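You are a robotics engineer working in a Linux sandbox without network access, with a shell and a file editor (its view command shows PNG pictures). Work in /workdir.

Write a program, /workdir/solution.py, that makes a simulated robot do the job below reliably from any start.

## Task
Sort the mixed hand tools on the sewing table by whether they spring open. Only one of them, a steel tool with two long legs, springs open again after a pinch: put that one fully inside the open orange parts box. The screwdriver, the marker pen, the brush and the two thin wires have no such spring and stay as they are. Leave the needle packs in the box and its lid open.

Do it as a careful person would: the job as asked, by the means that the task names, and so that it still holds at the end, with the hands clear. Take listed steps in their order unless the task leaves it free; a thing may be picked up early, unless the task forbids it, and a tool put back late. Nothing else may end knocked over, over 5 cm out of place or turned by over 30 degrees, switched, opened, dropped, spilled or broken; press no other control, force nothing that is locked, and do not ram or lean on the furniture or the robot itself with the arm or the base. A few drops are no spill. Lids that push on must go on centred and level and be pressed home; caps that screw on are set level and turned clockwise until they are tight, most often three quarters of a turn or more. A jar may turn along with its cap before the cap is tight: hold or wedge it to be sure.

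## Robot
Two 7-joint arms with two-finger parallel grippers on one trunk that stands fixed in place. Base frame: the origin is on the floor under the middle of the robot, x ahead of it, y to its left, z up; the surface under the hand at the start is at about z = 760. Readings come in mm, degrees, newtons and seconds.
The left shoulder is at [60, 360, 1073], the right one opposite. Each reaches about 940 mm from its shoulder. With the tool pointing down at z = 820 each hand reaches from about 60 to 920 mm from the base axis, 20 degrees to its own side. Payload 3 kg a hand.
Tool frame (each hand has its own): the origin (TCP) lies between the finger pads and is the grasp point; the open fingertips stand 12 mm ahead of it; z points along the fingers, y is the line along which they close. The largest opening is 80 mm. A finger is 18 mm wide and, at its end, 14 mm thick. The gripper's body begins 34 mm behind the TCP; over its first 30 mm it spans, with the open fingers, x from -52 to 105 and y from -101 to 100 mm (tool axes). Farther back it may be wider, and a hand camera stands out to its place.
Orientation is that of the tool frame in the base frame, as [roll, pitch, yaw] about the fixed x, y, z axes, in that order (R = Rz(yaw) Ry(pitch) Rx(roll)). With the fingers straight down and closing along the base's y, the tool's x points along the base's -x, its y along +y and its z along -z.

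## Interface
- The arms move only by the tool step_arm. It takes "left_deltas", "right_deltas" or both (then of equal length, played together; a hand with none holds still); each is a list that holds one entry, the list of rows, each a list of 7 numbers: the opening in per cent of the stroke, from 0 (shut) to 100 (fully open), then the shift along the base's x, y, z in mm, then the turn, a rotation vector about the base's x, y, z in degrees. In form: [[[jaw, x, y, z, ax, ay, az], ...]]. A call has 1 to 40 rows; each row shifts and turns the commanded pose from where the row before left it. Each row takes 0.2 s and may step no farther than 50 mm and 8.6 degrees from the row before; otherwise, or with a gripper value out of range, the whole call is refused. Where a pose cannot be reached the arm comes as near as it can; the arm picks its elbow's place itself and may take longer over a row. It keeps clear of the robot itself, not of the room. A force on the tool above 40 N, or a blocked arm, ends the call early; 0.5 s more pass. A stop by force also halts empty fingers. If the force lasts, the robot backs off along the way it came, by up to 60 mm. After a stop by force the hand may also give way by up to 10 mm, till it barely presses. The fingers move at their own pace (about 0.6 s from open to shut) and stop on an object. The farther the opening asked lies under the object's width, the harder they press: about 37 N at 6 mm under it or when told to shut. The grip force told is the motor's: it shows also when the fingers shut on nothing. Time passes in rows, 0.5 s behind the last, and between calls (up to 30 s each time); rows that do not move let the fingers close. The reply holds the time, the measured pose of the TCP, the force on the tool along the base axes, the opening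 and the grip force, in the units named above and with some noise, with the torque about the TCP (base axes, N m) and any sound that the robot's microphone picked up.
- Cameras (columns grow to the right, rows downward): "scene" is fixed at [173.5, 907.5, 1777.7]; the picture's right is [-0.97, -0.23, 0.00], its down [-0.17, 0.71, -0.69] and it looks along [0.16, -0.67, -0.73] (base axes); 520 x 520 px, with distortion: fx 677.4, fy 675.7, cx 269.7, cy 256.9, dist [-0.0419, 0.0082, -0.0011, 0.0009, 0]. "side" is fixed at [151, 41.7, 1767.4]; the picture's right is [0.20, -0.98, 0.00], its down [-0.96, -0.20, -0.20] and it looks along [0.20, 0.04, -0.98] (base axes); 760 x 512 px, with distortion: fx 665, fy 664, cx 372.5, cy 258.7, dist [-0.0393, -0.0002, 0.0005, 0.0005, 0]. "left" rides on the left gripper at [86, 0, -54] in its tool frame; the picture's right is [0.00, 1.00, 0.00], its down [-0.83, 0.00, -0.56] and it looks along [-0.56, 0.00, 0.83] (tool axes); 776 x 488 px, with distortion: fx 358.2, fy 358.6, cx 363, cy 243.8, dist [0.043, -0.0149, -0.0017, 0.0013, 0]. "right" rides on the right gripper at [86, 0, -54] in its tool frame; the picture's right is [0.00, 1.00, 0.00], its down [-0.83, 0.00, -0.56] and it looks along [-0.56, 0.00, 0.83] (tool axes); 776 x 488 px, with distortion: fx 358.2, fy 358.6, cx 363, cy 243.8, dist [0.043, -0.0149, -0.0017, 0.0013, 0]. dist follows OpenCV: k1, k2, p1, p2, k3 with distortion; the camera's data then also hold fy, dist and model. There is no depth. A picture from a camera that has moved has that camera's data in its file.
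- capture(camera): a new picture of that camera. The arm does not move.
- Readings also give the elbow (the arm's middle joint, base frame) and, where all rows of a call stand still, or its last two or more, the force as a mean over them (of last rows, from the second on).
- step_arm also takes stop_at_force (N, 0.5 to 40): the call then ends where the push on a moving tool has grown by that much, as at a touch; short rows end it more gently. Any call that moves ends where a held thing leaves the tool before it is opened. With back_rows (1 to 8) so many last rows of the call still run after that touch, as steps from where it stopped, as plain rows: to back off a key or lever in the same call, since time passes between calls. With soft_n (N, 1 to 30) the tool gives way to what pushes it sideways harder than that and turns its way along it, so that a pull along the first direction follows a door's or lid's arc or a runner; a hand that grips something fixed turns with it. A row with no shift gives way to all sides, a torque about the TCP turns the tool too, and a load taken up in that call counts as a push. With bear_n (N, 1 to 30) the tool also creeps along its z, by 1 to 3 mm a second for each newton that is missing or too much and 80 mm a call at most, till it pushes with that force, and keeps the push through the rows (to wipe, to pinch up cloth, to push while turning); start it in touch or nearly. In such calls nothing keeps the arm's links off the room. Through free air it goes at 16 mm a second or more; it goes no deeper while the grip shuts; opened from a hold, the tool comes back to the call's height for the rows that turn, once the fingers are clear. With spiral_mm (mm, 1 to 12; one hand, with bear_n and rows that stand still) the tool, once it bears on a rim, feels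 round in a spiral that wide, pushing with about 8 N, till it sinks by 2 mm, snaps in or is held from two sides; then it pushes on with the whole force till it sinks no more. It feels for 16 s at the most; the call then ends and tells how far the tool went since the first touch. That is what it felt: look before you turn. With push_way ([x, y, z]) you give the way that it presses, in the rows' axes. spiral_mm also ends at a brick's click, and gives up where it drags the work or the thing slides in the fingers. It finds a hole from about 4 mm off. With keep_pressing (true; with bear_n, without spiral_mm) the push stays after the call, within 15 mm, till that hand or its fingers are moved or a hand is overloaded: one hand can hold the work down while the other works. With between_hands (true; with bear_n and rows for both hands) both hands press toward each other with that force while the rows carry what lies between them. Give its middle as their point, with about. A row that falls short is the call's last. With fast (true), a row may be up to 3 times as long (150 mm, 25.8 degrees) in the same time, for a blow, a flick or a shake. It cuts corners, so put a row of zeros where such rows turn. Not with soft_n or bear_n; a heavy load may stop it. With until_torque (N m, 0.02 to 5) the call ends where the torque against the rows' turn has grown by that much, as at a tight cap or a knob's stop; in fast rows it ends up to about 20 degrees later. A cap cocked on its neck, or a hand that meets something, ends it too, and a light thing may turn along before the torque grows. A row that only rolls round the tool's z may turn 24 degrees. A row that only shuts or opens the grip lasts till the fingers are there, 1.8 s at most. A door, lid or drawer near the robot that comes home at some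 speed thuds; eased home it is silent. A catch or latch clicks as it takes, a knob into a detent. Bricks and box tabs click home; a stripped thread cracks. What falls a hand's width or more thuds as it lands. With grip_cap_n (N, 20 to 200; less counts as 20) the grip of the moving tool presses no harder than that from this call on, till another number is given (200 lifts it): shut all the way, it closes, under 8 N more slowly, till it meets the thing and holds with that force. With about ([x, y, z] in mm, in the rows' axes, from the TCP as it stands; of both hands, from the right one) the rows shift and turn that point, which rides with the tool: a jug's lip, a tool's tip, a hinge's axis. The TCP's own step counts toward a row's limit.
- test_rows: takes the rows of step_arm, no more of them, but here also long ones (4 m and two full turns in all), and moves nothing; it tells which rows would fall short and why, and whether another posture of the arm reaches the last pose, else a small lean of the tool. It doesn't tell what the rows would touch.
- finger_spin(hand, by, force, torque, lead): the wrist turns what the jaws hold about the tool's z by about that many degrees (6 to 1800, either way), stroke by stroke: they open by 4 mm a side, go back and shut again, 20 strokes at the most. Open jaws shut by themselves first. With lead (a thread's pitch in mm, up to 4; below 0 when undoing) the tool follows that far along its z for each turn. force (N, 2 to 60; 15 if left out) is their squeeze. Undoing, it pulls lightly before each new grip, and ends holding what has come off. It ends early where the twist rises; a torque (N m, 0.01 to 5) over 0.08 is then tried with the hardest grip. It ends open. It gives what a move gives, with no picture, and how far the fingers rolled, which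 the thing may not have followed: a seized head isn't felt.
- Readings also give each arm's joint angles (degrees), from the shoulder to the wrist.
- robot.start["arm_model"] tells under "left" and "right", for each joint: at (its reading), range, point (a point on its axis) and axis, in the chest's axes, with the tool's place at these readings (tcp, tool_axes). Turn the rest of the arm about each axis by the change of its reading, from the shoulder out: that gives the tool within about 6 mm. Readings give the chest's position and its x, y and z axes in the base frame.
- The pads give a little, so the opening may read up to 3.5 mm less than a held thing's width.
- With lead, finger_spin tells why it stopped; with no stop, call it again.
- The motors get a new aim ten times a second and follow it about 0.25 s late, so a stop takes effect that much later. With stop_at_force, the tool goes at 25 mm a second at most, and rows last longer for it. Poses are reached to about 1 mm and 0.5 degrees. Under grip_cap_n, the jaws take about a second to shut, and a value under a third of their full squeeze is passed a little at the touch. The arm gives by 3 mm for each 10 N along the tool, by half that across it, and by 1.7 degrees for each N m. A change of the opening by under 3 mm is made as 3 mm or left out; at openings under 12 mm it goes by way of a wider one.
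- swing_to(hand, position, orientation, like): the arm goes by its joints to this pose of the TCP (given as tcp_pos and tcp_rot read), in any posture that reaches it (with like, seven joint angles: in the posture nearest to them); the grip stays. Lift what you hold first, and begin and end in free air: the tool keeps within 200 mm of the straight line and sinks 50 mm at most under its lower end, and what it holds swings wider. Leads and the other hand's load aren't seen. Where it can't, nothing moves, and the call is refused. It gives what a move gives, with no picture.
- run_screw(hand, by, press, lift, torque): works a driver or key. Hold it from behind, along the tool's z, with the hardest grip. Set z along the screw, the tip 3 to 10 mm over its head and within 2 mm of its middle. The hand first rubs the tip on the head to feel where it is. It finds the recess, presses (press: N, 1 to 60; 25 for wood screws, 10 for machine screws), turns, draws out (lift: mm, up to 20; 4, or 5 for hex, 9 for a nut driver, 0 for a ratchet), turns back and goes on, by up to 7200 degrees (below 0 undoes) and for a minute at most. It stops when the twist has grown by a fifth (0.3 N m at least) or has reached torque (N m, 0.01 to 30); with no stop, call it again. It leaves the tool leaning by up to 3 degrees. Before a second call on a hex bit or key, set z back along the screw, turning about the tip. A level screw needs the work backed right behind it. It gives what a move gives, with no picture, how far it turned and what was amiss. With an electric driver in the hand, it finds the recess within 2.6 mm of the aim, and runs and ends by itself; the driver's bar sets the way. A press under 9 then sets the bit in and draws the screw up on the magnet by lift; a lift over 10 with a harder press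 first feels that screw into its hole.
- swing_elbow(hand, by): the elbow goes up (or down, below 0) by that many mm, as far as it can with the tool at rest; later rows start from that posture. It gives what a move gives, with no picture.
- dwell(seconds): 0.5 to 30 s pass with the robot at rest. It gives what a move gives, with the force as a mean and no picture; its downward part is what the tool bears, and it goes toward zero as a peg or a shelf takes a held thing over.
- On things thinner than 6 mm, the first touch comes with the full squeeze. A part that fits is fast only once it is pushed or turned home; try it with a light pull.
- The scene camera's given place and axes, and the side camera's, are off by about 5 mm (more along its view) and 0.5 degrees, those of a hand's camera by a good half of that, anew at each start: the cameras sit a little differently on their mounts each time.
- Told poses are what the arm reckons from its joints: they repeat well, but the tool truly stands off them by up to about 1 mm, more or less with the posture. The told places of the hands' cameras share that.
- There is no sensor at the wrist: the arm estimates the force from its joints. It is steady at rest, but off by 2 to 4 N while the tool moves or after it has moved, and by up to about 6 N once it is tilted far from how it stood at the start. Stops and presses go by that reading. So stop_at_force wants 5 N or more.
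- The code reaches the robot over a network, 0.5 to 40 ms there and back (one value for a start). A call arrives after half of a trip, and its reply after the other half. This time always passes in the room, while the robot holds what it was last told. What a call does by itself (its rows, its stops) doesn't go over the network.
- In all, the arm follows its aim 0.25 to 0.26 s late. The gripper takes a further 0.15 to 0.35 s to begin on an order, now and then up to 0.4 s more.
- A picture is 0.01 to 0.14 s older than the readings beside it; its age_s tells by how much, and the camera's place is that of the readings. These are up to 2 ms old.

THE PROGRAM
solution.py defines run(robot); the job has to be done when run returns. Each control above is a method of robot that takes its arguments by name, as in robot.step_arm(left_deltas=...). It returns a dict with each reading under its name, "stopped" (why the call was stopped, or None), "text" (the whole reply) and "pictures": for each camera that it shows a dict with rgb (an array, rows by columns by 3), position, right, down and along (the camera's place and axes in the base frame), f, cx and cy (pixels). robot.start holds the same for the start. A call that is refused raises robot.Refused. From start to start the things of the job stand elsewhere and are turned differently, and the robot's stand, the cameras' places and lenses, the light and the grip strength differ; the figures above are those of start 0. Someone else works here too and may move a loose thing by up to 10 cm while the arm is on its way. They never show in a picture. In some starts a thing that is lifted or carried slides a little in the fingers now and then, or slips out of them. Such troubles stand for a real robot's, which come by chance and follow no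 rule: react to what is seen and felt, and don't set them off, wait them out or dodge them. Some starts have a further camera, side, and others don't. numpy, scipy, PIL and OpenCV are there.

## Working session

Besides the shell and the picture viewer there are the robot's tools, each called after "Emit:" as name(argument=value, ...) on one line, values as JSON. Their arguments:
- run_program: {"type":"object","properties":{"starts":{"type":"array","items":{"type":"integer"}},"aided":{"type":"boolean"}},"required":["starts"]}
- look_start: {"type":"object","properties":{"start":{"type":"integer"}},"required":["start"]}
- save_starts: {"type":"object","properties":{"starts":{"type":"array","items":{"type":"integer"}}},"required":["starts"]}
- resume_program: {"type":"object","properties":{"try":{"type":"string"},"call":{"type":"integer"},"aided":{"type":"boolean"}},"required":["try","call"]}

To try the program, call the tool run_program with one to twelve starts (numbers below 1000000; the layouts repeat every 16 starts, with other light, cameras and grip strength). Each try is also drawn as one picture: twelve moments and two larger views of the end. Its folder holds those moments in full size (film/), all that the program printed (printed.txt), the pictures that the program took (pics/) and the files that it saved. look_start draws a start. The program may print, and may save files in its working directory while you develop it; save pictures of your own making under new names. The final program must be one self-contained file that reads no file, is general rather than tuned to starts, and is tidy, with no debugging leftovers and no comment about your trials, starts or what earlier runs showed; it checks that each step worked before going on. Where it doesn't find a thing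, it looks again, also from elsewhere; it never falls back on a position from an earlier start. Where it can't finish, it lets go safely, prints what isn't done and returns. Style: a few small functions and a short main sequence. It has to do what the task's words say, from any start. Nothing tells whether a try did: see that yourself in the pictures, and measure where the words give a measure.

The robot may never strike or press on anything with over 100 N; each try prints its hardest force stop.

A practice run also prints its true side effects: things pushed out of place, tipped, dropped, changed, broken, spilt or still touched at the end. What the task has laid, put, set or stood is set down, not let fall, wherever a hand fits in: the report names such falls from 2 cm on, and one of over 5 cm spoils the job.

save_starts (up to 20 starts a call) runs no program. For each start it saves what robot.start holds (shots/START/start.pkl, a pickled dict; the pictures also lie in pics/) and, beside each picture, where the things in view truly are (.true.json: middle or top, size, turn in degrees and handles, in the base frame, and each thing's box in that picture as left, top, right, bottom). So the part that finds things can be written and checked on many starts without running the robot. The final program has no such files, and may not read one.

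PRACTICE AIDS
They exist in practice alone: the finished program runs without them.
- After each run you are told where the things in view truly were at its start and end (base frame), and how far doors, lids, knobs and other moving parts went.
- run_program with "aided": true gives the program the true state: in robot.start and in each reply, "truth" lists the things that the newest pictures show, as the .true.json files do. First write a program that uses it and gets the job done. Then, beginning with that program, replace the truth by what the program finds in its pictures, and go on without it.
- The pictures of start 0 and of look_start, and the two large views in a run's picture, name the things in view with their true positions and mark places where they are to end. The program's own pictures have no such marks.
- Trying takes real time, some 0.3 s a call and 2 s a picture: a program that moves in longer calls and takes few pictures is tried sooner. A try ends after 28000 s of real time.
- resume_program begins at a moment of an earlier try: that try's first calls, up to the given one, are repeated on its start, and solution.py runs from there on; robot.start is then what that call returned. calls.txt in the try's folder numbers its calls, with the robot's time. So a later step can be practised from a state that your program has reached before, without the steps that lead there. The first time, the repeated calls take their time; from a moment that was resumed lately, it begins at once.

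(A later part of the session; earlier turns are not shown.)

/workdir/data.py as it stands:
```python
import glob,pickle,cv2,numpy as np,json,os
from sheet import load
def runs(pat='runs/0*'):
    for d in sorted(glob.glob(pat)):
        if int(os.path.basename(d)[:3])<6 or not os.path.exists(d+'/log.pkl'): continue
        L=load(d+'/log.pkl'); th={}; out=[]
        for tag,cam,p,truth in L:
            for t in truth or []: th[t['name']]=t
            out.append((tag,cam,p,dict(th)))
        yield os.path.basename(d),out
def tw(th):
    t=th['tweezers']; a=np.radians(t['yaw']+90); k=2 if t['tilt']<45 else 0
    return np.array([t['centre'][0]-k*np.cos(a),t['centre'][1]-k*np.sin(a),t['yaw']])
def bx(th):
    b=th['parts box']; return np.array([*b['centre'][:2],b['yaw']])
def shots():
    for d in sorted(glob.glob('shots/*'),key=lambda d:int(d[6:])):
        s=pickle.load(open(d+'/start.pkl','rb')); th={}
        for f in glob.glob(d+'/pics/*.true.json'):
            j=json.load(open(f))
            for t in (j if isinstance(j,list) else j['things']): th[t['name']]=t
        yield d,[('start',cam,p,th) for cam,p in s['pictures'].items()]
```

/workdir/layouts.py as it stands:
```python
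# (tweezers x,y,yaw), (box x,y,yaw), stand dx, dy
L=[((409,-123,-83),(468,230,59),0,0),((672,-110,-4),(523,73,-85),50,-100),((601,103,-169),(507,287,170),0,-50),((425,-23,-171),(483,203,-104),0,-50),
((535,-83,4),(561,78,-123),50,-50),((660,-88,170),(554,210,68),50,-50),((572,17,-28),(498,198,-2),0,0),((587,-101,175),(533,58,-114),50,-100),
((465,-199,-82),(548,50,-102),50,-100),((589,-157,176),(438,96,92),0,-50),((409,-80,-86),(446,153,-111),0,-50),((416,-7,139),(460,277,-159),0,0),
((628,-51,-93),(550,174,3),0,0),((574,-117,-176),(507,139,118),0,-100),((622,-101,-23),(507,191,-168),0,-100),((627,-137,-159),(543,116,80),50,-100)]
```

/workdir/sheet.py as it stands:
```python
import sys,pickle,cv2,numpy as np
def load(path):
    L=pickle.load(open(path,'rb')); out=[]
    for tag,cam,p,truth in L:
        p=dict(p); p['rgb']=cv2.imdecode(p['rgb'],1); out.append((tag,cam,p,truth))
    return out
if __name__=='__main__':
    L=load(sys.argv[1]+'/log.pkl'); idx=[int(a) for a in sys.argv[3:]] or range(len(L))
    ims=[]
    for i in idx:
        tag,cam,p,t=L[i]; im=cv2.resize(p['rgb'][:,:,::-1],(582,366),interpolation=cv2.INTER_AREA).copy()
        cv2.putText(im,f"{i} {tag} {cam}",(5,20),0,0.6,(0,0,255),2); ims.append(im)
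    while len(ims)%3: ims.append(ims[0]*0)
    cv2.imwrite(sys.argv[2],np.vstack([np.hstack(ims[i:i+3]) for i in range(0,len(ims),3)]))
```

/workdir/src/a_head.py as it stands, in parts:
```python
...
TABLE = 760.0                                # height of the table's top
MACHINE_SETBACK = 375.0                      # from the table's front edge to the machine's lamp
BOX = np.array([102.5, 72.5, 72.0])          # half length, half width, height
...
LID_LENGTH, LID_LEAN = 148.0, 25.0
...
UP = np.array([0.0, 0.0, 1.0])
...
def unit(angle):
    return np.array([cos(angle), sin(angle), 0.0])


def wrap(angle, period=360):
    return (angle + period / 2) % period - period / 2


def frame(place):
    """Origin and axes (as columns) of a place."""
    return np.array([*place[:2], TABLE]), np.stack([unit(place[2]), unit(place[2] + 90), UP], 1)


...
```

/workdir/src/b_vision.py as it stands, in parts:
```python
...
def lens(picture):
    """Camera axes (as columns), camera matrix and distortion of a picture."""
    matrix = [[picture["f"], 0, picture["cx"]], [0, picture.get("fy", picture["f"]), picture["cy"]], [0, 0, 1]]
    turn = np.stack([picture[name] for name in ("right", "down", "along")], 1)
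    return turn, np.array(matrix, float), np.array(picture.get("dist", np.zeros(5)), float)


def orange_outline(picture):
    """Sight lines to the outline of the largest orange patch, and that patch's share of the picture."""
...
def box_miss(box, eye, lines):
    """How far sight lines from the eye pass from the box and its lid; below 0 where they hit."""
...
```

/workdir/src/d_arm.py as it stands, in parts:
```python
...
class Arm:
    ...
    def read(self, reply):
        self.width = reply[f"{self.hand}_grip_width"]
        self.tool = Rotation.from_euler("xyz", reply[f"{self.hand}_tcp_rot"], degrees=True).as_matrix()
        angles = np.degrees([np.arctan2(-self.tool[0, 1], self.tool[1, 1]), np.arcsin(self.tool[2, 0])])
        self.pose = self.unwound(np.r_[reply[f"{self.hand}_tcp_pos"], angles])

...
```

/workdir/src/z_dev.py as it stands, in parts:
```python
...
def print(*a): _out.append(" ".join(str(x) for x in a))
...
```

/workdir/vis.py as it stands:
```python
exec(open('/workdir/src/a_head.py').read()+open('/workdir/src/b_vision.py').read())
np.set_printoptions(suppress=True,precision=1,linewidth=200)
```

View /workdir/v/a.png

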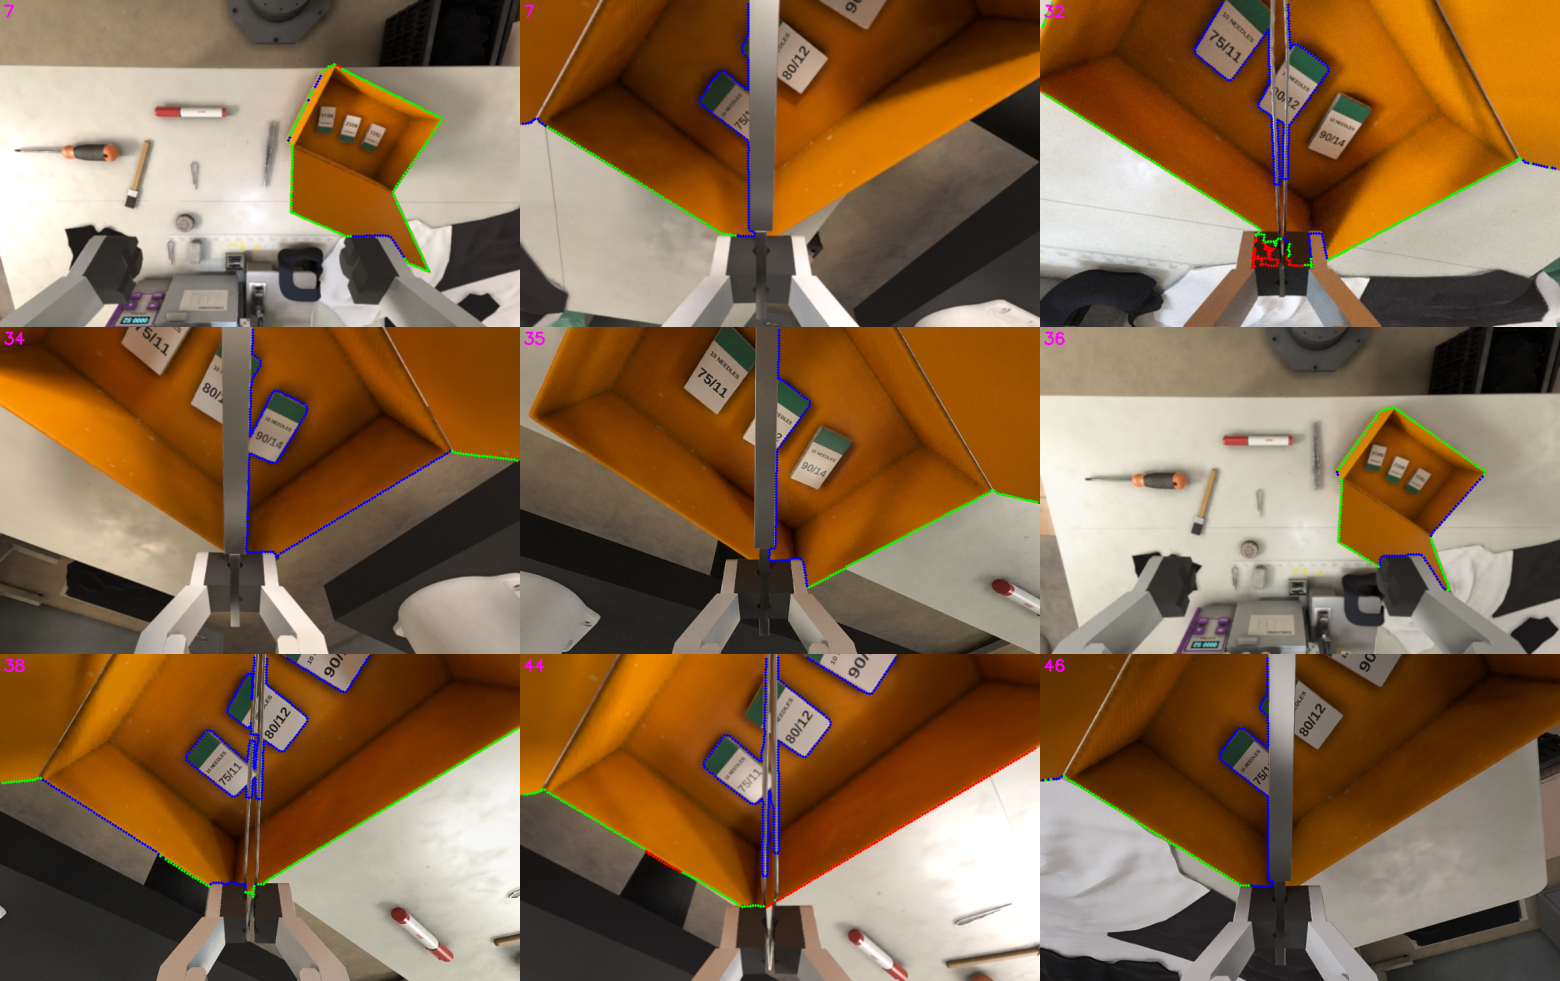

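```bash
cd /workdir; cat > t_sym.py <<'E'
from vis import *
from data import *
def off(p):
    g=cv2.GaussianBlur(np.log(p['rgb'].mean(2)+20).astype(np.float32),(0,0),1.2)
    top=int(p['cy']+0.3*p['f']); e=cv2.Sobel(g,-1,1,0)[top:]; e=np.sqrt(np.minimum(abs(e),0.5)); e-=cv2.blur(e,(31,1))
    c=int(p['cx']); S=np.arange(-40,41)
    sc=[(e[:,c+s-300:c+s][:,::-1]*e[:,c+s+1:c+s+301]).sum() for s in S]
    return (c+S[np.argmax(sc)]-p['cx'])/p['f']*75, np.max(sc)/np.sort(sc)[-12]
for name,L in runs():
    for h in('left','right'):
        o=[(e[0][0],)+off(e[2]) for e in L if e[1]==h]
        # lateral camera error from the box outline with the true box
        sv=[e for e in L if e[1]==h and e[0] in('survey','check')]
        V=[(e[2],orange_outline(e[2]),bx(e[3])) for e in sv]
        f=least_squares(lambda d:np.concatenate([box_miss(b,p['position']+lens(p)[0]@d,l) for p,l,b in V]+[0.1*d]),np.zeros(3),loss='cauchy',f_scale=2).x
        print(name[4:],h[0],f,' '.join(f"{t}{a:.1f}" for t,a,q in o[:12]))
E
python t_sym.py
```

```text
start7 l [  0.1  -2.7 -10.9] s0.8
start7 r [-1.7  1.3 -1. ] s-0.8 l-0.8 l-0.8 l-0.8 l-0.8 l-0.8 b-0.8 d-0.8 o-0.8 u-0.8 h-0.8
start9 l [ 0.7  3.8 -3. ] s2.1 l2.1 l2.1 l2.1 l2.1 l2.1 b2.1 d2.1 o2.1 u2.1 h2.1
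start9 r [-8.8  3.1 -9.8] s1.5
start32 l [0.1 3.9 0.8] s0.0 s0.0
start32 r [1.5 5.3 3.9] s-0.4 s-0.4 l-0.4 l-0.4 l-0.4 l-0.4 l-0.4 l-0.4 b-0.4 d-0.4 c-0.4
start33 l [ 0.8  1.4 -8.5] s0.2 s0.2 s0.2 l0.2 l0.2 l0.2 b0.2 b0.4 d0.4 c0.4
start33 r [-3.4  2.  -3.3] s0.0 s0.0 l0.0 l0.0 l0.0 l0.0 l0.0 l0.0 s0.0
start34 l [ 1.6  1.2 -4.7] s-1.5 s-1.5
start34 r [-0.1  2.5 -1.1] s1.3 s-2.7 l-3.1 l0.4 l0.4 l-2.7 l-2.7 l-2.7 b-2.9 d-2.9 c-2.9
start35 l [-0.9 -0.7 -7.5] s0.2 s0.2 l0.2 l0.2 l0.2 s0.2 l0.2 l0.2 l0.2 b0.2 d0.2 c0.2
start35 r [-2.5  1.1 -8.9] s-2.9 s-2.9 s-2.9
start36 l [ 0.7 -1.9 -3.5] s0.2 s0.2 l0.4 l0.2 l0.4 l0.4 l0.4 l0.4 b0.4 d0.2 c0.2
start36 r [ -5.5   3.4 -12.7] s1.0 s1.3
start37 l [-0.5  4.4  3.2] s0.8 s0.8 l0.8 l0.8 l0.8 b0.8 d0.8 c0.8
start37 r [-3.6  2.4 -8.9] s0.0 s0.0
start38 l [-4.3  1.8 -3.9] s2.3 s2.3 l2.3 l2.3 l2.3 b2.3 d2.3 c2.3
start38 r [ -7.5   4.8 -13.3] s0.0 s0.0
start40 l [-1.3 -3.  -2.3] s4.6 s4.6
start40 r [-0.4  3.1 -5.1] s1.0 s1.0 l1.0 l1.0 l1.0 l1.0 l1.0 l1.0 b1.0 d1.0 c1.0
start42 l [ 1.4  0.7 -4.3] s0.0 s0.0 l-0.2 l-0.2 l-0.2 b-0.2 d-0.2 c0.0
start42 r [-4.4 -0.4 -3.9] s1.0 s1.0
start43 l [-1.1  1.6  0.1] s1.0 s1.0 l1.0 l1.0 l0.8 l0.8 l0.8 l1.0 b1.0 d1.0 c1.0
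start43 r [-10.2   6.3  -5.5] s2.1 s2.1
start44 l [-2.6 -3.1  5. ] s2.1 s2.1 l2.1 l2.1 l2.1 b2.1 d2.1 c2.1
start44 r [ -2.    1.  -13.3] s-1.3 s-1.3
start46 l [ 3.3  2.3 -1.8] s-1.0 s-1.0 s-1.0 s-1.0 l-1.0 l-1.0 l-1.0 l-1.0 l-1.0 l-1.0 s-1.0 l-1.0
start46 r [ -1.6  -3.3 -19.1] s-2.7 s-2.7 l-2.7 l-2.7 l-2.7 l-2.7 l-2.7 l-2.7 s-2.7 l-2.7 l-2.7 l-2.7
start33 l [  2.9   1.8 -11.3] s0.2 s0.2
start33 r [-1.1  1.2 -1.5] s0.0 s0.0 l0.0 l0.0 l0.0 b0.0 d0.0 c0.2
start46 l [ 3.   2.2 -1.3] s-1.0 s-1.0 s-1.0 l-1.0 l-1.0 l-1.0 b-1.0 d-1.0 c-1.0
start46 r [ -1.7  -3.1 -19.2] s-2.7 s-2.7 l-2.7 l-2.7 l-2.7 l-2.7 l-2.7 l-2.7 s-2.7
```

```bash
cd /workdir; cat > src/b_vision.py <<'E'


# ---------------------------------------------------------------- seeing

def lens(picture):
    """Camera axes (as columns), camera matrix and distortion of a picture."""
    matrix = [[picture["f"], 0, picture["cx"]], [0, picture.get("fy", picture["f"]), picture["cy"]], [0, 0, 1]]
    turn = np.stack([picture[name] for name in ("right", "down", "along")], 1)
    return turn, np.array(matrix, float), np.array(picture.get("dist", np.zeros(5)), float)


def sight_lines(picture, pixels):
    turn, matrix, dist = lens(picture)
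    flat = cv2.undistortPoints(np.array(pixels, float)[:, None], matrix, dist)[:, 0]
    return np.c_[flat, np.ones(len(flat))] @ turn.T


def colours_at(picture, points):
    """What a hand's camera shows at a grid of points, and which of them are in view past the fingers."""
    turn, matrix, (k1, k2, p1, p2, k3) = lens(picture)
    local = (points - picture["position"]) @ turn
    x, y = np.clip(local[..., :2] / np.maximum(local[..., 2:], 1), -1.4, 1.4).transpose(2, 0, 1)
    r = x * x + y * y
    gain = 1 + r * (k1 + r * (k2 + r * k3)) + 2 * (p1 * y + p2 * x)
    pixels = np.stack([x * gain + p2 * r, y * gain + p1 * r, np.ones_like(x)], -1) @ matrix[:2].T
    seen = ((pixels > 1) & (pixels < np.subtract(picture["rgb"].shape[1::-1], 2))).all(-1)
    seen &= (y < 0.23) | (abs(x) < picture["opening"] / 200 - 0.05)
    return cv2.remap(picture["rgb"], pixels.astype(np.float32), None, cv2.INTER_LINEAR), seen


def grid(place, reach, height):
    """Level points a millimetre apart round a place: rows along its yaw, columns across."""
    origin, turn = frame(place)
    along, across = np.mgrid[-reach[0]:reach[0] + 1, -reach[1]:reach[1] + 1]
    return origin + np.stack([along, across, np.full(along.shape, height)], -1) @ turn.T


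def orange(rgb):
    hue, saturation, value = cv2.split(cv2.cvtColor(cv2.blur(rgb, (3, 3)), cv2.COLOR_RGB2HSV))
    return ((hue >= 5) & (hue <= 32) & (saturation > 170) & (value > 25)).astype(np.uint8)


def orange_outline(picture):
    """Sight lines to the outline of the largest orange patch."""
    mask = cv2.erode(cv2.dilate(orange(picture["rgb"]), np.ones((9, 9))), np.ones((7, 7)))
    outlines = cv2.findContours(mask, cv2.RETR_EXTERNAL, cv2.CHAIN_APPROX_NONE)[0]
    pixels = max(outlines, key=cv2.contourArea, default=np.zeros((0, 1, 2)))[::4, 0]
    pixels = pixels[((pixels > 3) & (pixels < np.subtract(mask.shape[::-1], 4))).all(1)]
    return sight_lines(picture, pixels) if len(pixels) > 40 else None


def box_miss(box, eye, lines):
    """How far sight lines from the eye pass from the box and its lid; below 0 where they hit."""
    origin, turn = frame(box)
    lean = turn @ Rotation.from_euler("x", -LID_LEAN, degrees=True).as_matrix()
    lid = origin + turn @ (BOX * (0, 1, 1)) + lean[:, 2] * LID_LENGTH / 2
    misses = []
    for middle, part, half in ((origin + UP * BOX[2] / 2, turn, BOX * (1, 1, 0.5)), (lid, lean, (BOX[0], 2, LID_LENGTH / 2))):
        normals = np.cross((lines @ part)[..., None, :], np.eye(3))
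        beyond = abs(normals @ ((eye - middle) @ part)) - abs(normals) @ half
        misses.append((beyond / (np.linalg.norm(normals, axis=-1) + 1e-9)).max(-1))
    return np.minimum(*misses)


def find_box(pictures):
    """The place of the open box that explains the orange outlines in the pictures, or None."""
    views = [(picture["position"], orange_outline(picture)) for picture in pictures]
    views = [(eye, lines) for eye, lines in views if lines is not None]
    if not views:
        return None

    def misses(box):
        return np.concatenate([box_miss(box, *view) for view in views])

    eye, lines = max(views, key=lambda view: len(view[1]))
    middle = np.median(eye + lines * (TABLE + BOX[2] - eye[2]) / lines[:, 2:], axis=0)
    fits = []
    for yaw in range(0, 360, 30):
        rough = least_squares(misses, [*(middle - 40 * unit(yaw + 90))[:2], yaw], loss="soft_l1", f_scale=5, max_nfev=25)
        fits.append(least_squares(misses, rough.x, loss="cauchy", f_scale=3, max_nfev=25))
    best = min(fits, key=lambda fit: fit.cost)
    return best.x if np.mean(abs(best.fun) < 7) > 0.6 else None
E
cat > t_box.py <<'E'
from vis import *
from data import *
import time
V=[]
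for name,L in runs():
    sv=[e for e in L if e[0]=='survey'][:2]; b=bx(sv[1][3]); t=time.time()
    f=find_box([e[2] for e in sv]); d=f-b; d[2]=wrap(d[2]); m=np.concatenate([box_miss(f,e[2]['position'],orange_outline(e[2])) for e in sv])
    s=f"{name[4:]} {d} {np.mean(abs(m)<7):.2f} {np.mean(abs(m)<3):.2f}"
    print(s,end=' | ')
    V+=[(e[2]['position'],orange_outline(e[2]),bx(e[3])) for e in L if e[0] in('survey','check')]
import vis
def res(q):
    vis.BOX=np.array(q[:3]); vis.LID_LENGTH=q[3]; vis.LID_LEAN=q[4]
    return np.concatenate([box_miss(b+np.r_[(q[5]*unit(b[2])+q[6]*unit(b[2]+90))[:2],0],e,l) for e,l,b in V])
f=least_squares(res,[102.5,72.5,72,148,25,0,0],loss='cauchy',f_scale=3); print(f.x,np.median(abs(f.fun)),np.median(abs(res([102.5,72.5,72,148,25,0,0]))))
E
python t_box.py
```

```text
start7 [ 1.5  2.6 -0.1] 0.90 0.70 | start9 [-0.8  1.2 -0.1] 1.00 0.90 | start32 [-6.1  0.9 -0.9] 0.99 0.67 | start33 [-2.1  0.6  0.2] 0.92 0.80 | start34 [-0.9 -1.7  0.3] 1.00 1.00 | start35 [ 1.3 -0.3  0.2] 1.00 0.91 | start36 [ 0.7  0.5 -0. ] 0.83 0.67 | start37 [-3.5 -0.2  0.6] 1.00 0.82 | start38 [-1.8  2.8 -0.6] 1.00 0.88 | start40 [0.3 1.9 0.2] 0.87 0.63 | start42 [ 0.6  0.4 -0.6] 0.94 0.88 | start43 [-3.   2.2  0.7] 0.95 0.93 | start44 [ 0.9  0.6 -0.6] 1.00 0.80 | start46 [ 0.  -3.6 -0.9] 0.84 0.62 | start33 [-1.9  0.6  0.2] 0.92 0.80 | start46 [ 0.1 -3.2 -0.9] 0.84 0.62 | [102.6  73.6  69.  149.4  24.5  -0.2   1.2] 1.8854202826235125 2.0469134048395725
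```

```bash
cd /workdir; cat >> src/b_vision.py <<'E'


def find_edge(pictures, box):
    """The x of the table's front edge: where the dark floor gives way to the pale top."""
    points, steps = grid((420, -100, 0), (130, 300), 0), 0
    for picture in pictures:
        colours, seen = colours_at(picture, points)
        seen &= box_miss(box, picture["position"], points - picture["position"]) > 5
        pale = np.log(colours[..., 2] + 20.0)
        steps += (np.clip(pale[4:] - pale[:-4], -0.3, 0.3) * (seen[4:] & seen[:-4])).sum(1)
    return points[2 + np.argmax(steps), 0, 0]


def read_table(picture, points, box, edge):
    """Brightness of the table at a grid of points (0 where it cannot be seen), and where coloured things lie."""
    colours, seen = colours_at(picture, points)
    seen &= box_miss(box, picture["position"], points - picture["position"]) > 7
    seen &= (points[..., 0] > edge + 4) & (points[..., 0] < edge + MACHINE_SETBACK)
    logs = np.log(cv2.blur(colours, (3, 3)) + 20.0)
    warmth = logs[..., 0] - logs[..., 2]
    coloured = seen & (warmth > 0.4 + np.median(warmth[seen] if seen.any() else 0))
    return (colours.mean(2) + 20).astype(np.float32) * seen, cv2.morphologyEx(coloured.astype(np.uint8), cv2.MORPH_OPEN, np.ones((5, 5)))


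def dark_band(brightness):
    """How clearly each point lies on a narrow dark band that runs down the columns, from 0 to 1."""
    seen = cv2.erode(np.uint8(brightness > 19), np.ones((9, 3)))
    even = cv2.morphologyEx(cv2.blur(brightness, (1, 7)), cv2.MORPH_OPEN, np.ones((1, 3))) * seen
    beside = cv2.morphologyEx(even, cv2.MORPH_CLOSE, np.ones((1, 27)))
    depth = cv2.blur((1 - even / (beside + 1e-3)) * seen, (9, 1))
    return depth ** 2 / (depth ** 2 + 0.07 ** 2), seen


def best_bar(evidence, images, place, reach, turns):
    """The best straight bar of the tweezers' length in images laid out by grid: (score, place).

    evidence turns the images into what speaks for (+) or against (-) a bar, and against its going on."""
    centre, best = np.array(images[0].shape[::-1]) // 2, (-np.inf, place)
    for turn in turns:
        size = 2 * reach + 31, 2 * (reach + 100) + 1
        warp = cv2.getRotationMatrix2D(tuple(map(float, centre)), -turn, 1)
        warp[:, 2] += np.array(size) // 2 - centre
        body, beyond = evidence(*(cv2.warpAffine(image, warp, size) for image in images))
        ends = cv2.boxFilter(beyond, -1, (1, 16), normalize=False)
        score = cv2.boxFilter(body, -1, (1, 137), normalize=False)[100:-100] - ends[20:-180] - ends[180:-20]
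        along, across = np.mgrid[-reach:reach + 1, -reach:reach + 1]
        score = score[:, 15:-15] - 0.01 * np.hypot(along, across)
        at = np.unravel_index(score.argmax(), score.shape)
        if score[at] > best[0]:
            yaw = place[2] + turn
            best = score[at], np.r_[place[:2] + (along[at] * unit(yaw) + across[at] * unit(yaw + 90))[:2], yaw]
    return best


def on_table(brightness, coloured):
    band, seen = dark_band(brightness)
    taken = cv2.dilate(coloured, np.ones((5, 17)))
    return np.where(taken, -0.5, (band - 0.35) * seen).astype(np.float32), np.maximum(band - 0.35, 0) * (1 - taken)
E
cat > t_tw.py <<'E'
from vis import *
from data import *
import time,sys
from layouts import L as LL
def prep(p,o=80): p['opening']=o; return p
for name,L in runs():
    n=int(name[9:]); dx=LL[n%16][2]
    sv=[e for e in L if e[0]=='survey']
    for i in range(0,len(sv),2):
        P=[prep(e[2]) for e in sv[i:i+2]]; box=find_box(P); edge=find_edge(P,box); T=tw(sv[i+1][3]); s=f"{name[4:]} e{edge-380-dx:.0f}"
        for p in P:
            t=time.time(); c=np.array([edge+170,-50,0.]); pts=grid(c,(220,450),4); im=read_table(p,pts,box,edge)
            sc,pl=best_bar(on_table,im,c,400,np.arange(0,180,3)); d=(pl-T)[:2]@np.stack([unit(T[2]),unit(T[2]+90)],1)[:2]
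            # runner-up with the tweezers masked
            loc=(pts-frame(T)[0])@frame(T)[1]; b=im[0]*~((abs(loc[...,0])<80)&(abs(loc[...,1])<22))
            s2,p2=best_bar(on_table,(b,im[1]),c,400,np.arange(0,180,3))
            s+=f" | {sc:.0f} {d} {wrap(pl[2]-T[2],180):.0f} 2nd {s2:.0f} {(p2-(dx,LL[n%16][3],0)).round()} {time.time()-t:.0f}s"
        print(s)
E
python t_tw.py
```

```text
start7 e-15 | 34 [ 81.6 121.1] -88 2nd 34 [ 445. -113.   87.] 4s | 79 [ 2.8 -1.7] 2 2nd 59 [ 591. -265.  159.] 4s
start9 e-9 | 83 [-0.9 -0.1] 4 2nd 44 [ 439. -122.   84.] 4s | 79 [-0.6 -4.1] 4 2nd 55 [ 600. -260.  159.] 4s
start32 e-14 | 78 [161.8 154.1] 65 2nd 78 [ 580. -265.  162.] 4s | 73 [-5.  -5.3] 2 2nd 46 [ 592. -262.  159.] 4s
start33 e-11 | 41 [-9.4  2.1] -5 2nd 32 [ 439. -118.   87.] 4s | 64 [-6.8  3.2] -2 2nd 44 [ 592. -258.  159.] 4s
start33 e-10 | 48 [-3.3  1.6] -1 2nd 33 [ 440. -118.   87.] 4s | 80 [-4.3  1.7] -1 2nd 46 [ 591. -257.  159.] 4s
start34 e-13 | 45 [209.4 240. ] 73 2nd 45 [ 441. -121.   84.] 4s | 81 [5.1 0.9] -2 2nd 54 [ 581. -256.  159.] 4s
start35 e-7 | 68 [-6.5 -3.4] 3 2nd 34 [ 438. -164.   84.] 4s | 62 [0.7 3.1] 0 2nd 32 [ 441. -104.   87.] 4s
start35 e-7 | 44 [-8.  -6.8] -1 2nd 34 [ 445. -105.   84.] 4s | 43 [-2.6  5.2] 2 2nd 32 [ 522. -401.   93.] 4s
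start36 e-10 | 50 [-4.1  1.3] -4 2nd 42 [ 441. -111.   87.] 4s | 79 [-4.3  2.2] -1 2nd 48 [ 440. -102.   87.] 4s
start37 e-12 | 80 [ 5.1 -4.4] -2 2nd 48 [ 438. -122.   84.] 4s | 74 [ 3.8 -1. ] 4 2nd 47 [ 439. -122.   84.] 3s
start38 e-10 | 80 [-9.2  3.3] -2 2nd 63 [ 584. -249.  156.] 3s | 81 [-4.  -2.3] 1 2nd 44 [ 590. -255.  159.] 4s
start40 e-11 | 61 [-9.7  0.6] 1 2nd 25 [ 466. -169.   90.] 4s | 55 [-14.7  -3.5] 1 2nd 36 [ 586. -255.  159.] 3s
start42 e-8 | 78 [-6.9  1.2] 2 2nd 39 [ 436. -174.   87.] 4s | 79 [-4.9  1.2] 2 2nd 48 [ 596. -259.  159.] 4s
start43 e-11 | 67 [ 2.4 -0.3] 5 2nd 59 [ 573. -246.  159.] 4s | 67 [ 0.7 -2.4] -1 2nd 41 [461. -97.  90.] 3s
start44 e-8 | 81 [214.6 -42.9] 78 2nd 81 [ 572. -263.  165.] 4s | 80 [ 3.2 -0.8] 3 2nd 41 [ 526. -401.   99.] 3s
start46 e-2 | 75 [ 1.5 -3.3] -4 2nd 25 [ 663. -203.   63.] 4s | 70 [-3.4 -2.4] -1 2nd 50 [ 590. -259.  159.] 3s
start46 e-2 | 24 [ 225.1 -185.7] -84 2nd 24 [ 664. -203.   66.] 3s | 82 [ 6.  -2.6] 0 2nd 49 [ 590. -259.  159.] 4s
start46 e-2 | 24 [ 247.2 -233.5] -89 2nd 24 [ 666. -204.   69.] 4s | 49 [ 197.6 -312.3] 1 2nd 49 [ 590. -259.  159.] 3s
start46 e-2 | 24 [ 205.3 -191.5] 84 2nd 24 [ 666. -204.   69.] 4s | 81 [ 5.8 -4.5] 0 2nd 49 [ 591. -259.  159.] 4s
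start33 e-10 | 41 [-8.4  2.2] -5 2nd 32 [ 440. -119.   87.] 4s | 60 [-7.8  3.4] -2 2nd 53 [ 593. -258.  159.] 4s
start46 e-2 | 75 [ 0.6 -0.5] -1 2nd 23 [ 667. -204.   72.] 4s | 70 [-4.4 -2.4] -1 2nd 52 [ 591. -259.  159.] 4s
start46 e-3 | 23 [ 119.4 -141.1] 16 2nd 23 [ 634. -156.  168.] 4s | 75 [ 4.8 -4.5] -2 2nd 51 [ 591. -259.  159.] 4s
```

```bash
cd /workdir; cat > t_top.py <<'E'
from vis import *
from data import *
import sys
want=[a.split(':') for a in sys.argv[1:]]; rows=[]
for name,L in runs():
    sv=[e for e in L if e[0]=='survey']
    for nm,i in want:
        if name==nm:
            i=int(i); P=[e[2] for e in sv[i//2*2:i//2*2+2]]
            for p in P: p['opening']=80
            box=find_box(P); edge=find_edge(P,box); p=sv[i][2]
            c=np.array([edge+170,-120,0.]); pts=grid(c,(210,380),4); col,seen=colours_at(p,pts); b,k=read_table(p,pts,box,edge)
            a=(col*seen[...,None])[:,:,::-1].copy(); o=np.repeat(np.uint8(np.clip(b,0,255))[...,None],3,2); o[k>0]=(255,0,255)
            rows.append(np.hstack([a,o]))
cv2.imwrite('v/a.png',np.vstack(rows))
E
python t_top.py 007_start32:0 007_start44:0 007_start46:5
```

```text
(no output)
```

View /workdir/v/a.png

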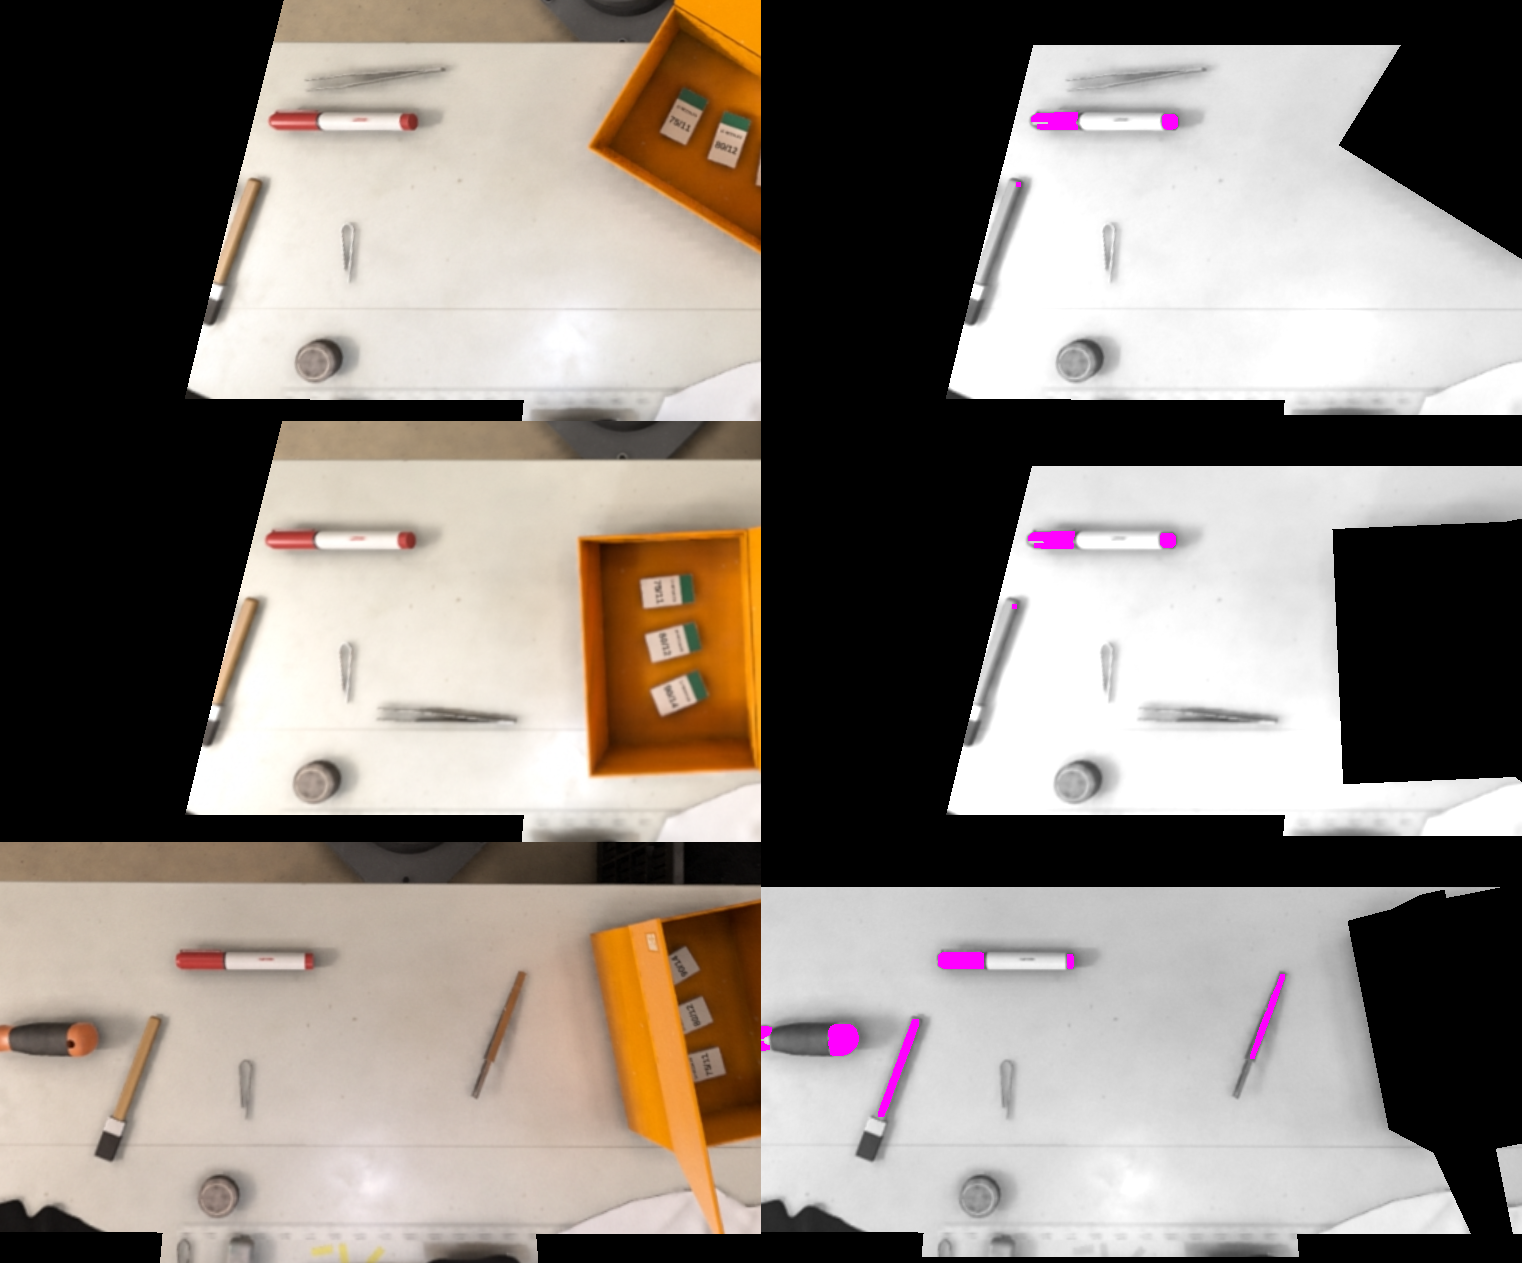

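```bash
cd /workdir; cat > t_col.py <<'E'
from vis import *
from data import *
from layouts import L as LL
B=[];T=[];M=[]
def feat(p,place,half,h):
    pts=grid(place,(half,30),h); col,seen=colours_at(p,pts)
    if seen[:,15:-15].mean()<0.95: return None
    lg=np.log(cv2.blur(col,(3,3))+20.); w=lg[...,0]-lg[...,2]; w=cv2.morphologyEx(w.astype(np.float32),cv2.MORPH_TOPHAT,np.ones((25,25)))
    w=cv2.morphologyEx(w,cv2.MORPH_OPEN,np.ones((5,5)))
    return np.median(w[:,20:-20].max(1))
import itertools
for name,L in itertools.chain(runs(),shots()):
    n=int(name[9:] if name[0]=='0' else name[6:]); _,_,dx,dy=LL[n%16]
    for tag,cam,p,th in L:
        if cam not in('left','right') or tag not in('survey','look','start'): continue
        p['opening']=0
        f=feat(p,np.r_[np.array([580+dx,-267+dy])-25*unit(-20)[:2],-20],35,764)
        if f is not None: B.append((round(f,2),n,tag))
        if 'tweezers' in th and 'parts box' in th:
            t=tw(th); pts=grid(t,(70,25),4)
            if (box_miss(bx(th),p['position'],pts-p['position'])>7).all():
                f=feat(p,t,30,764); e=p['position']*(1,1,-1)+(0,0,2*TABLE); m=box_miss(bx(th),e,(frame(t)[0]-e)[None])[0]
                if f is not None: T.append((round(f,2),n,tag,th['tweezers']['tilt'],round(m)))
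print(len(B),[(float(a),b,c) for a,b,c in sorted(B)[:8]]); print(len(T),[(float(a[0]),*a[1:]) for a in sorted(T)[::-1][:14]])
E
python t_col.py
```

```text
0 []
0 []
```

```bash
cd /workdir; python - <<'E'
from vis import *
from data import *
name,L=next(runs())
p=L[1][2]; p['opening']=0; print(L[1][:2],p.keys()); pts=grid((600,-300,0),(35,30),4); c,s=colours_at(p,pts); print(s.mean())
E
sed -i 's/,35,764)/,35,4)/; s/t,30,764)/t,30,4)/' t_col.py; python t_col.py
```

```text
('survey', 'right') dict_keys(['position', 'right', 'down', 'along', 'f', 'cx', 'cy', 'fy', 'dist', 'model', 'age_s', 'rgb', 'opening'])
1.0
68 [(0.38999998569488525, 32, 'survey'), (0.38999998569488525, 44, 'survey'), (0.4000000059604645, 34, 'start'), (0.4099999964237213, 3, 'start'), (0.4099999964237213, 43, 'survey'), (0.41999998688697815, 110, 'start'), (0.4300000071525574, 115, 'start'), (0.4399999976158142, 14, 'start')]
126 [(0.47999998927116394, 46, 'survey', 90, -10), (0.3400000035762787, 46, 'look', 90, 24), (0.10999999940395355, 34, 'look', 90, 51), (0.09000000357627869, 34, 'look', 90, 141), (0.09000000357627869, 34, 'look', 90, 113), (0.07999999821186066, 46, 'survey', 90, 84), (0.05999999865889549, 46, 'look', 90, 83), (0.05999999865889549, 34, 'look', 0, 50), (0.05999999865889549, 33, 'look', 0, 90), (0.05999999865889549, 33, 'look', 0, 69), (0.05000000074505806, 108, 'start', 0, 137), (0.05000000074505806, 44, 'survey', 0, 137), (0.05000000074505806, 12, 'start', 0, 114), (0.03999999910593033, 46, 'survey', 90, 121)]
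```

```bash
cd /workdir; python - <<'E'
s=open('src/b_vision.py').read()
s=s[:s.index('def find_edge')]+'''def find_edge(pictures, box):
    """The x of the table's front edge: where the dark floor gives way to the pale top."""
    points, steps = grid((420, -100, 0), (130, 300), 0), 0
    for picture in pictures:
        colours, seen = colours_at(picture, points)
        seen &= box_miss(box, picture["position"], points - picture["position"]) > 5
        pale = np.log(colours[..., 2] + 20.0)
        steps += (np.clip(pale[4:] - pale[:-4], -0.8, 0.8) * (seen[4:] & seen[:-4])).sum(1)
    return points[2 + np.argmax(steps), 0, 0]


def read_table(picture, points, box, edge):
    """Brightness of the table at a grid of points (0 where it cannot be seen), and where coloured tools lie."""
    colours, seen = colours_at(picture, points)
    eye, mirrored = picture["position"], picture["position"] * (1, 1, -1) + 2 * TABLE * UP
    seen &= box_miss(box, eye, points - eye) > 7
    seen &= (points[..., 0] > edge + 5) & (points[..., 0] < edge + MACHINE_SETBACK)
    red, green, blue = cv2.split(np.log(cv2.blur(colours, (3, 3)).astype(np.float32) + 20))
    warm = cv2.morphologyEx(red - blue, cv2.MORPH_TOPHAT, np.ones((31, 31))) > 0.22
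    warm &= (box_miss(box, mirrored, points - mirrored) > 50) | (red - green > 2 * (green - blue) + 0.2)   # steel mirrors the box
    coloured = cv2.morphologyEx(np.uint8(warm & seen), cv2.MORPH_OPEN, np.ones((5, 5)))
    return np.float32(np.stack([(colours.mean(2) + 20) * seen, coloured], -1))


def on_table(views):
    """What speaks for tweezers down the columns: with their shadow they are a narrow, dark, colourless band."""
    depth = count = taken = 0
    for brightness, coloured in map(cv2.split, views):
        seen = cv2.erode(np.float32(brightness > 19), np.ones((9, 3)))
        even = cv2.morphologyEx(cv2.blur(brightness, (1, 7)), cv2.MORPH_OPEN, np.ones((1, 3))) * seen
        beside = cv2.morphologyEx(even, cv2.MORPH_CLOSE, np.ones((1, 27)))
        depth, count, taken = depth + (1 - even / (beside + 1e-3)) * seen, count + seen, np.maximum(taken, coloured)
    depth = cv2.blur(depth / np.maximum(count, 1), (9, 1))
    taken = cv2.morphologyEx(cv2.dilate(taken, np.ones((5, 17))), cv2.MORPH_CLOSE, np.ones((85, 1)))
    band = depth ** 2 / (depth ** 2 + 0.06 ** 2) - 0.4
    return np.where(taken > 0.5, -0.5, band * (count > 0)), np.maximum(band, 0) * (count > 0)


def best_bar(evidence, views, place, reach, turns):
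    """Score and place of the best straight bar as long as the tweezers, in views laid out round a place.

    evidence tells for each point what speaks for a bar there, and what for its going on past its ends."""
    centre, best = np.array(views[0].shape[1::-1]) // 2, (-np.inf, place)
    size = 2 * reach + 31, 2 * reach + 201
    along, across = np.mgrid[-reach:reach + 1, -reach:reach + 1]
    for turn in turns:
        warp = cv2.getRotationMatrix2D(tuple(map(float, centre)), -turn, 1)
        warp[:, 2] += np.array(size) // 2 - centre
        body, beyond = map(np.float32, evidence([cv2.warpAffine(view, warp, size) for view in views]))
        ends = 16 * cv2.blur(beyond, (1, 16))
        score = (137 * cv2.blur(body, (1, 137))[100:-100] - ends[20:-180] - ends[180:-20])[:, 15:-15]
        at = np.unravel_index(np.argmax(score - 0.01 * np.hypot(along, across)), score.shape)
        if score[at] > best[0]:
            yaw = place[2] + turn
            best = score[at], np.r_[place[:2] + (along[at] * unit(yaw) + across[at] * unit(yaw + 90))[:2], yaw]
    return best
'''
open('src/b_vision.py','w').write(s)
E
cat > t_tw.py <<'E'
from vis import *
from data import *
import time,sys
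from layouts import L as LL
def prep(p,o=80): p['opening']=o; return p
def err(pl,T): return np.r_[(pl-T)[:2]@np.stack([unit(T[2]),unit(T[2]+90)],1)[:2],wrap(pl[2]-T[2],180)]
for name,L in runs(sys.argv[1] if len(sys.argv)>1 else 'runs/0*'):
    n=int(name[9:]); dx=LL[n%16][2]
    sv=[e for e in L if e[0]=='survey']
    for i in range(0,len(sv),2):
        P=[prep(e[2]) for e in sv[i:i+2]]; box=find_box(P); edge=find_edge(P,box); T=tw(sv[i+1][3]); s=f"{name[4:]} e{edge-380-dx:.0f}"
        t=time.time(); c=np.array([edge+170,-50,0.]); pts=grid(c,(220,450),4); V=[read_table(p,pts,box,edge) for p in P]
        sc,pl=best_bar(on_table,V,c,400,np.arange(0,180,4)); t=time.time()-t
        loc=(pts-frame(T)[0])@frame(T)[1]; keep=~((abs(loc[...,0])<80)&(abs(loc[...,1])<22))
        s2,p2=best_bar(on_table,[v*keep[...,None] for v in V],c,400,np.arange(0,180,4))
        print(s+f" | {sc:.0f} {err(pl,T)} 2nd {s2:.0f} {(p2-(dx,LL[n%16][3],0)).round()} {t:.0f}s")
E
python t_tw.py
```

```text
start7 e-13 | 75 [ 2.6 -2.8  1. ] 2nd 33 [ 441. -112.   80.] 3s
start9 e-9 | 77 [-0.7 -3.4  0. ] 2nd 40 [ 577. -251.  160.] 3s
start32 e-14 | 70 [-6.4 -5.  -1. ] 2nd 27 [ 725. -153.   20.] 3s
start33 e-11 | 63 [-7.   3.1  0. ] 2nd 29 [ 438. -110.   84.] 3s
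start33 e-11 | 75 [-4.9  2.2 -2. ] 2nd 31 [ 578. -250.  160.] 3s
start34 e-13 | 77 [ 4.6  0.4 -3. ] 2nd 32 [ 720. -152.   24.] 3s
start35 e-8 | 63 [-4.6 -2.5  3. ] 2nd 20 [ 444. -105.   80.] 3s
start35 e-8 | 38 [-4.4 -2.   2. ] 2nd 19 [ 731. -149.   16.] 4s
start36 e-11 | 75 [-3.8  2.2  0. ] 2nd 29 [ 438. -101.   84.] 4s
start37 e-10 | 75 [ 3.7 -1.8  2. ] 2nd 34 [ 436. -118.   84.] 4s
start38 e-10 | 75 [-7.7  1.8 -4. ] 2nd 36 [ 525. -459.  100.] 3s
start40 e-12 | 53 [-20.3  -1.7   2. ] 2nd 17 [ 726. -147.   16.] 4s
start42 e-8 | 75 [-5.9  1.2  2. ] 2nd 29 [ 592. -255.  160.] 3s
start43 e-11 | 63 [1.3 0.6 5. ] 2nd 34 [ 529. -446.   88.] 3s
start44 e-8 | 76 [ 0.1 -1.   1. ] 2nd 33 [ 529. -459.  100.] 3s
start46 e-2 | 71 [-0.4 -1.5 -1. ] 2nd 28 [ 729. -155.   20.] 4s
start46 e-2 | 76 [ 3.8 -2.7 -2. ] 2nd 34 [ 581. -254.  160.] 3s
start46 e-2 | 78 [ 7.5 -4.2  2. ] 2nd 33 [ 579. -253.  160.] 3s
start46 e-2 | 72 [ 5.3 -3.2 -1. ] 2nd 29 [ 728. -156.   20.] 3s
start33 e-11 | 60 [-7.   3.1  0. ] 2nd 26 [ 437. -107.   84.] 2s
start46 e-2 | 71 [-1.4 -0.5 -1. ] 2nd 28 [ 729. -155.   20.] 3s
start46 e-2 | 66 [ 3.8 -3.   0. ] 2nd 31 [ 579. -253.  160.] 3s
```

```bash
cd /workdir; python - <<'E'
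s=open('src/b_vision.py').read()
a=s.index('def on_table'); b=s.index('def best_bar')
s=s[:a]+'''def on_table(views):
    """What speaks for tweezers down the columns: with their shadow they are a narrow, dark, colourless band."""
    depth = count = taken = 0
    for brightness, coloured in map(cv2.split, views):
        coloured = cv2.morphologyEx(cv2.dilate(coloured, np.ones((5, 7))), cv2.MORPH_CLOSE, np.ones((85, 1))) > 0.5
        seen = cv2.erode(np.float32((brightness > 19) & ~coloured), np.ones((9, 3)))
        even = cv2.morphologyEx(cv2.blur(brightness, (1, 7)), cv2.MORPH_OPEN, np.ones((1, 3))) * seen
        beside = cv2.morphologyEx(even, cv2.MORPH_CLOSE, np.ones((1, 27)))
        depth, count, taken = depth + (1 - even / (beside + 1e-3)) * seen, count + seen, taken | coloured
    depth = cv2.blur(depth / np.maximum(count, 1), (9, 1))
    band = np.where(count > 0, depth ** 2 / (depth ** 2 + 0.05 ** 2) - 0.4, 0)
    return np.where(taken, -0.5, band), np.where(taken, 0.3, np.maximum(band, 0))


'''+s[b:]
open('src/b_vision.py','w').write(s)
E
python t_tw.py; python t_top.py 007_start35:2 007_start35:3
```

```text
start7 e-13 | 77 [ 2.6 -2.8  1. ] 2nd 52 [ 595. -267.  156.] 4s
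start9 e-9 | 79 [ 0.3 -3.4  0. ] 2nd 52 [ 599. -263.  160.] 4s
start32 e-14 | 73 [-6.4 -5.  -1. ] 2nd 33 [ 519. -457.  100.] 4s
start33 e-11 | 68 [-6.   2.1  0. ] 2nd 38 [ 598. -262.  160.] 4s
start33 e-11 | 77 [-4.9  2.2 -2. ] 2nd 45 [ 593. -260.  160.] 4s
start34 e-13 | 79 [ 4.6  0.4 -3. ] 2nd 42 [ 594. -262.  160.] 4s
start35 e-8 | 65 [-5.6 -2.6  3. ] 2nd 24 [ 731. -149.   16.] 4s
start35 e-8 | 41 [-5.4 -2.1  2. ] 2nd 24 [ 730. -149.   16.] 4s
start36 e-11 | 77 [-3.8  2.2  0. ] 2nd 32 [ 590. -259.  160.] 4s
start37 e-10 | 77 [ 3.7 -1.8  2. ] 2nd 48 [ 594. -263.  160.] 4s
start38 e-10 | 77 [-7.7  1.8 -4. ] 2nd 40 [ 524. -459.  100.] 4s
start40 e-12 | 58 [-14.2  -2.5   2. ] 2nd 27 [688. 270. 104.] 4s
start42 e-8 | 77 [-4.9  0.2  2. ] 2nd 50 [ 595. -261.  160.] 4s
start43 e-11 | 65 [1.3 0.6 5. ] 2nd 40 [ 591. -256.  160.] 4s
start44 e-8 | 77 [ 0.1 -1.   1. ] 2nd 36 [ 524. -457.  100.] 4s
start46 e-2 | 73 [-0.4 -0.5 -1. ] 2nd 45 [ 596. -263.  160.] 4s
start46 e-2 | 78 [ 3.8 -2.7 -2. ] 2nd 45 [ 593. -262.  160.] 4s
start46 e-2 | 79 [ 7.5 -4.2  2. ] 2nd 44 [ 592. -262.  160.] 4s
start46 e-2 | 75 [ 5.3 -3.2 -1. ] 2nd 51 [ 596. -263.  160.] 3s
start33 e-11 | 65 [-7.   3.1  0. ] 2nd 40 [ 594. -261.  160.] 4s
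start46 e-2 | 74 [-1.4 -0.5 -1. ] 2nd 44 [ 596. -263.  160.] 4s
start46 e-2 | 70 [ 3.8 -3.   0. ] 2nd 44 [ 600. -264.  156.] 4sTraceback (most recent call last):
  File "/workdir/t_top.py", line 12, in <module>
    c=np.array([edge+170,-120,0.]); pts=grid(c,(210,380),4); col,seen=colours_at(p,pts); b,k=read_table(p,pts,box,edge)
                                                                                         ^^^
ValueError: too many values to unpack (expected 2)
```

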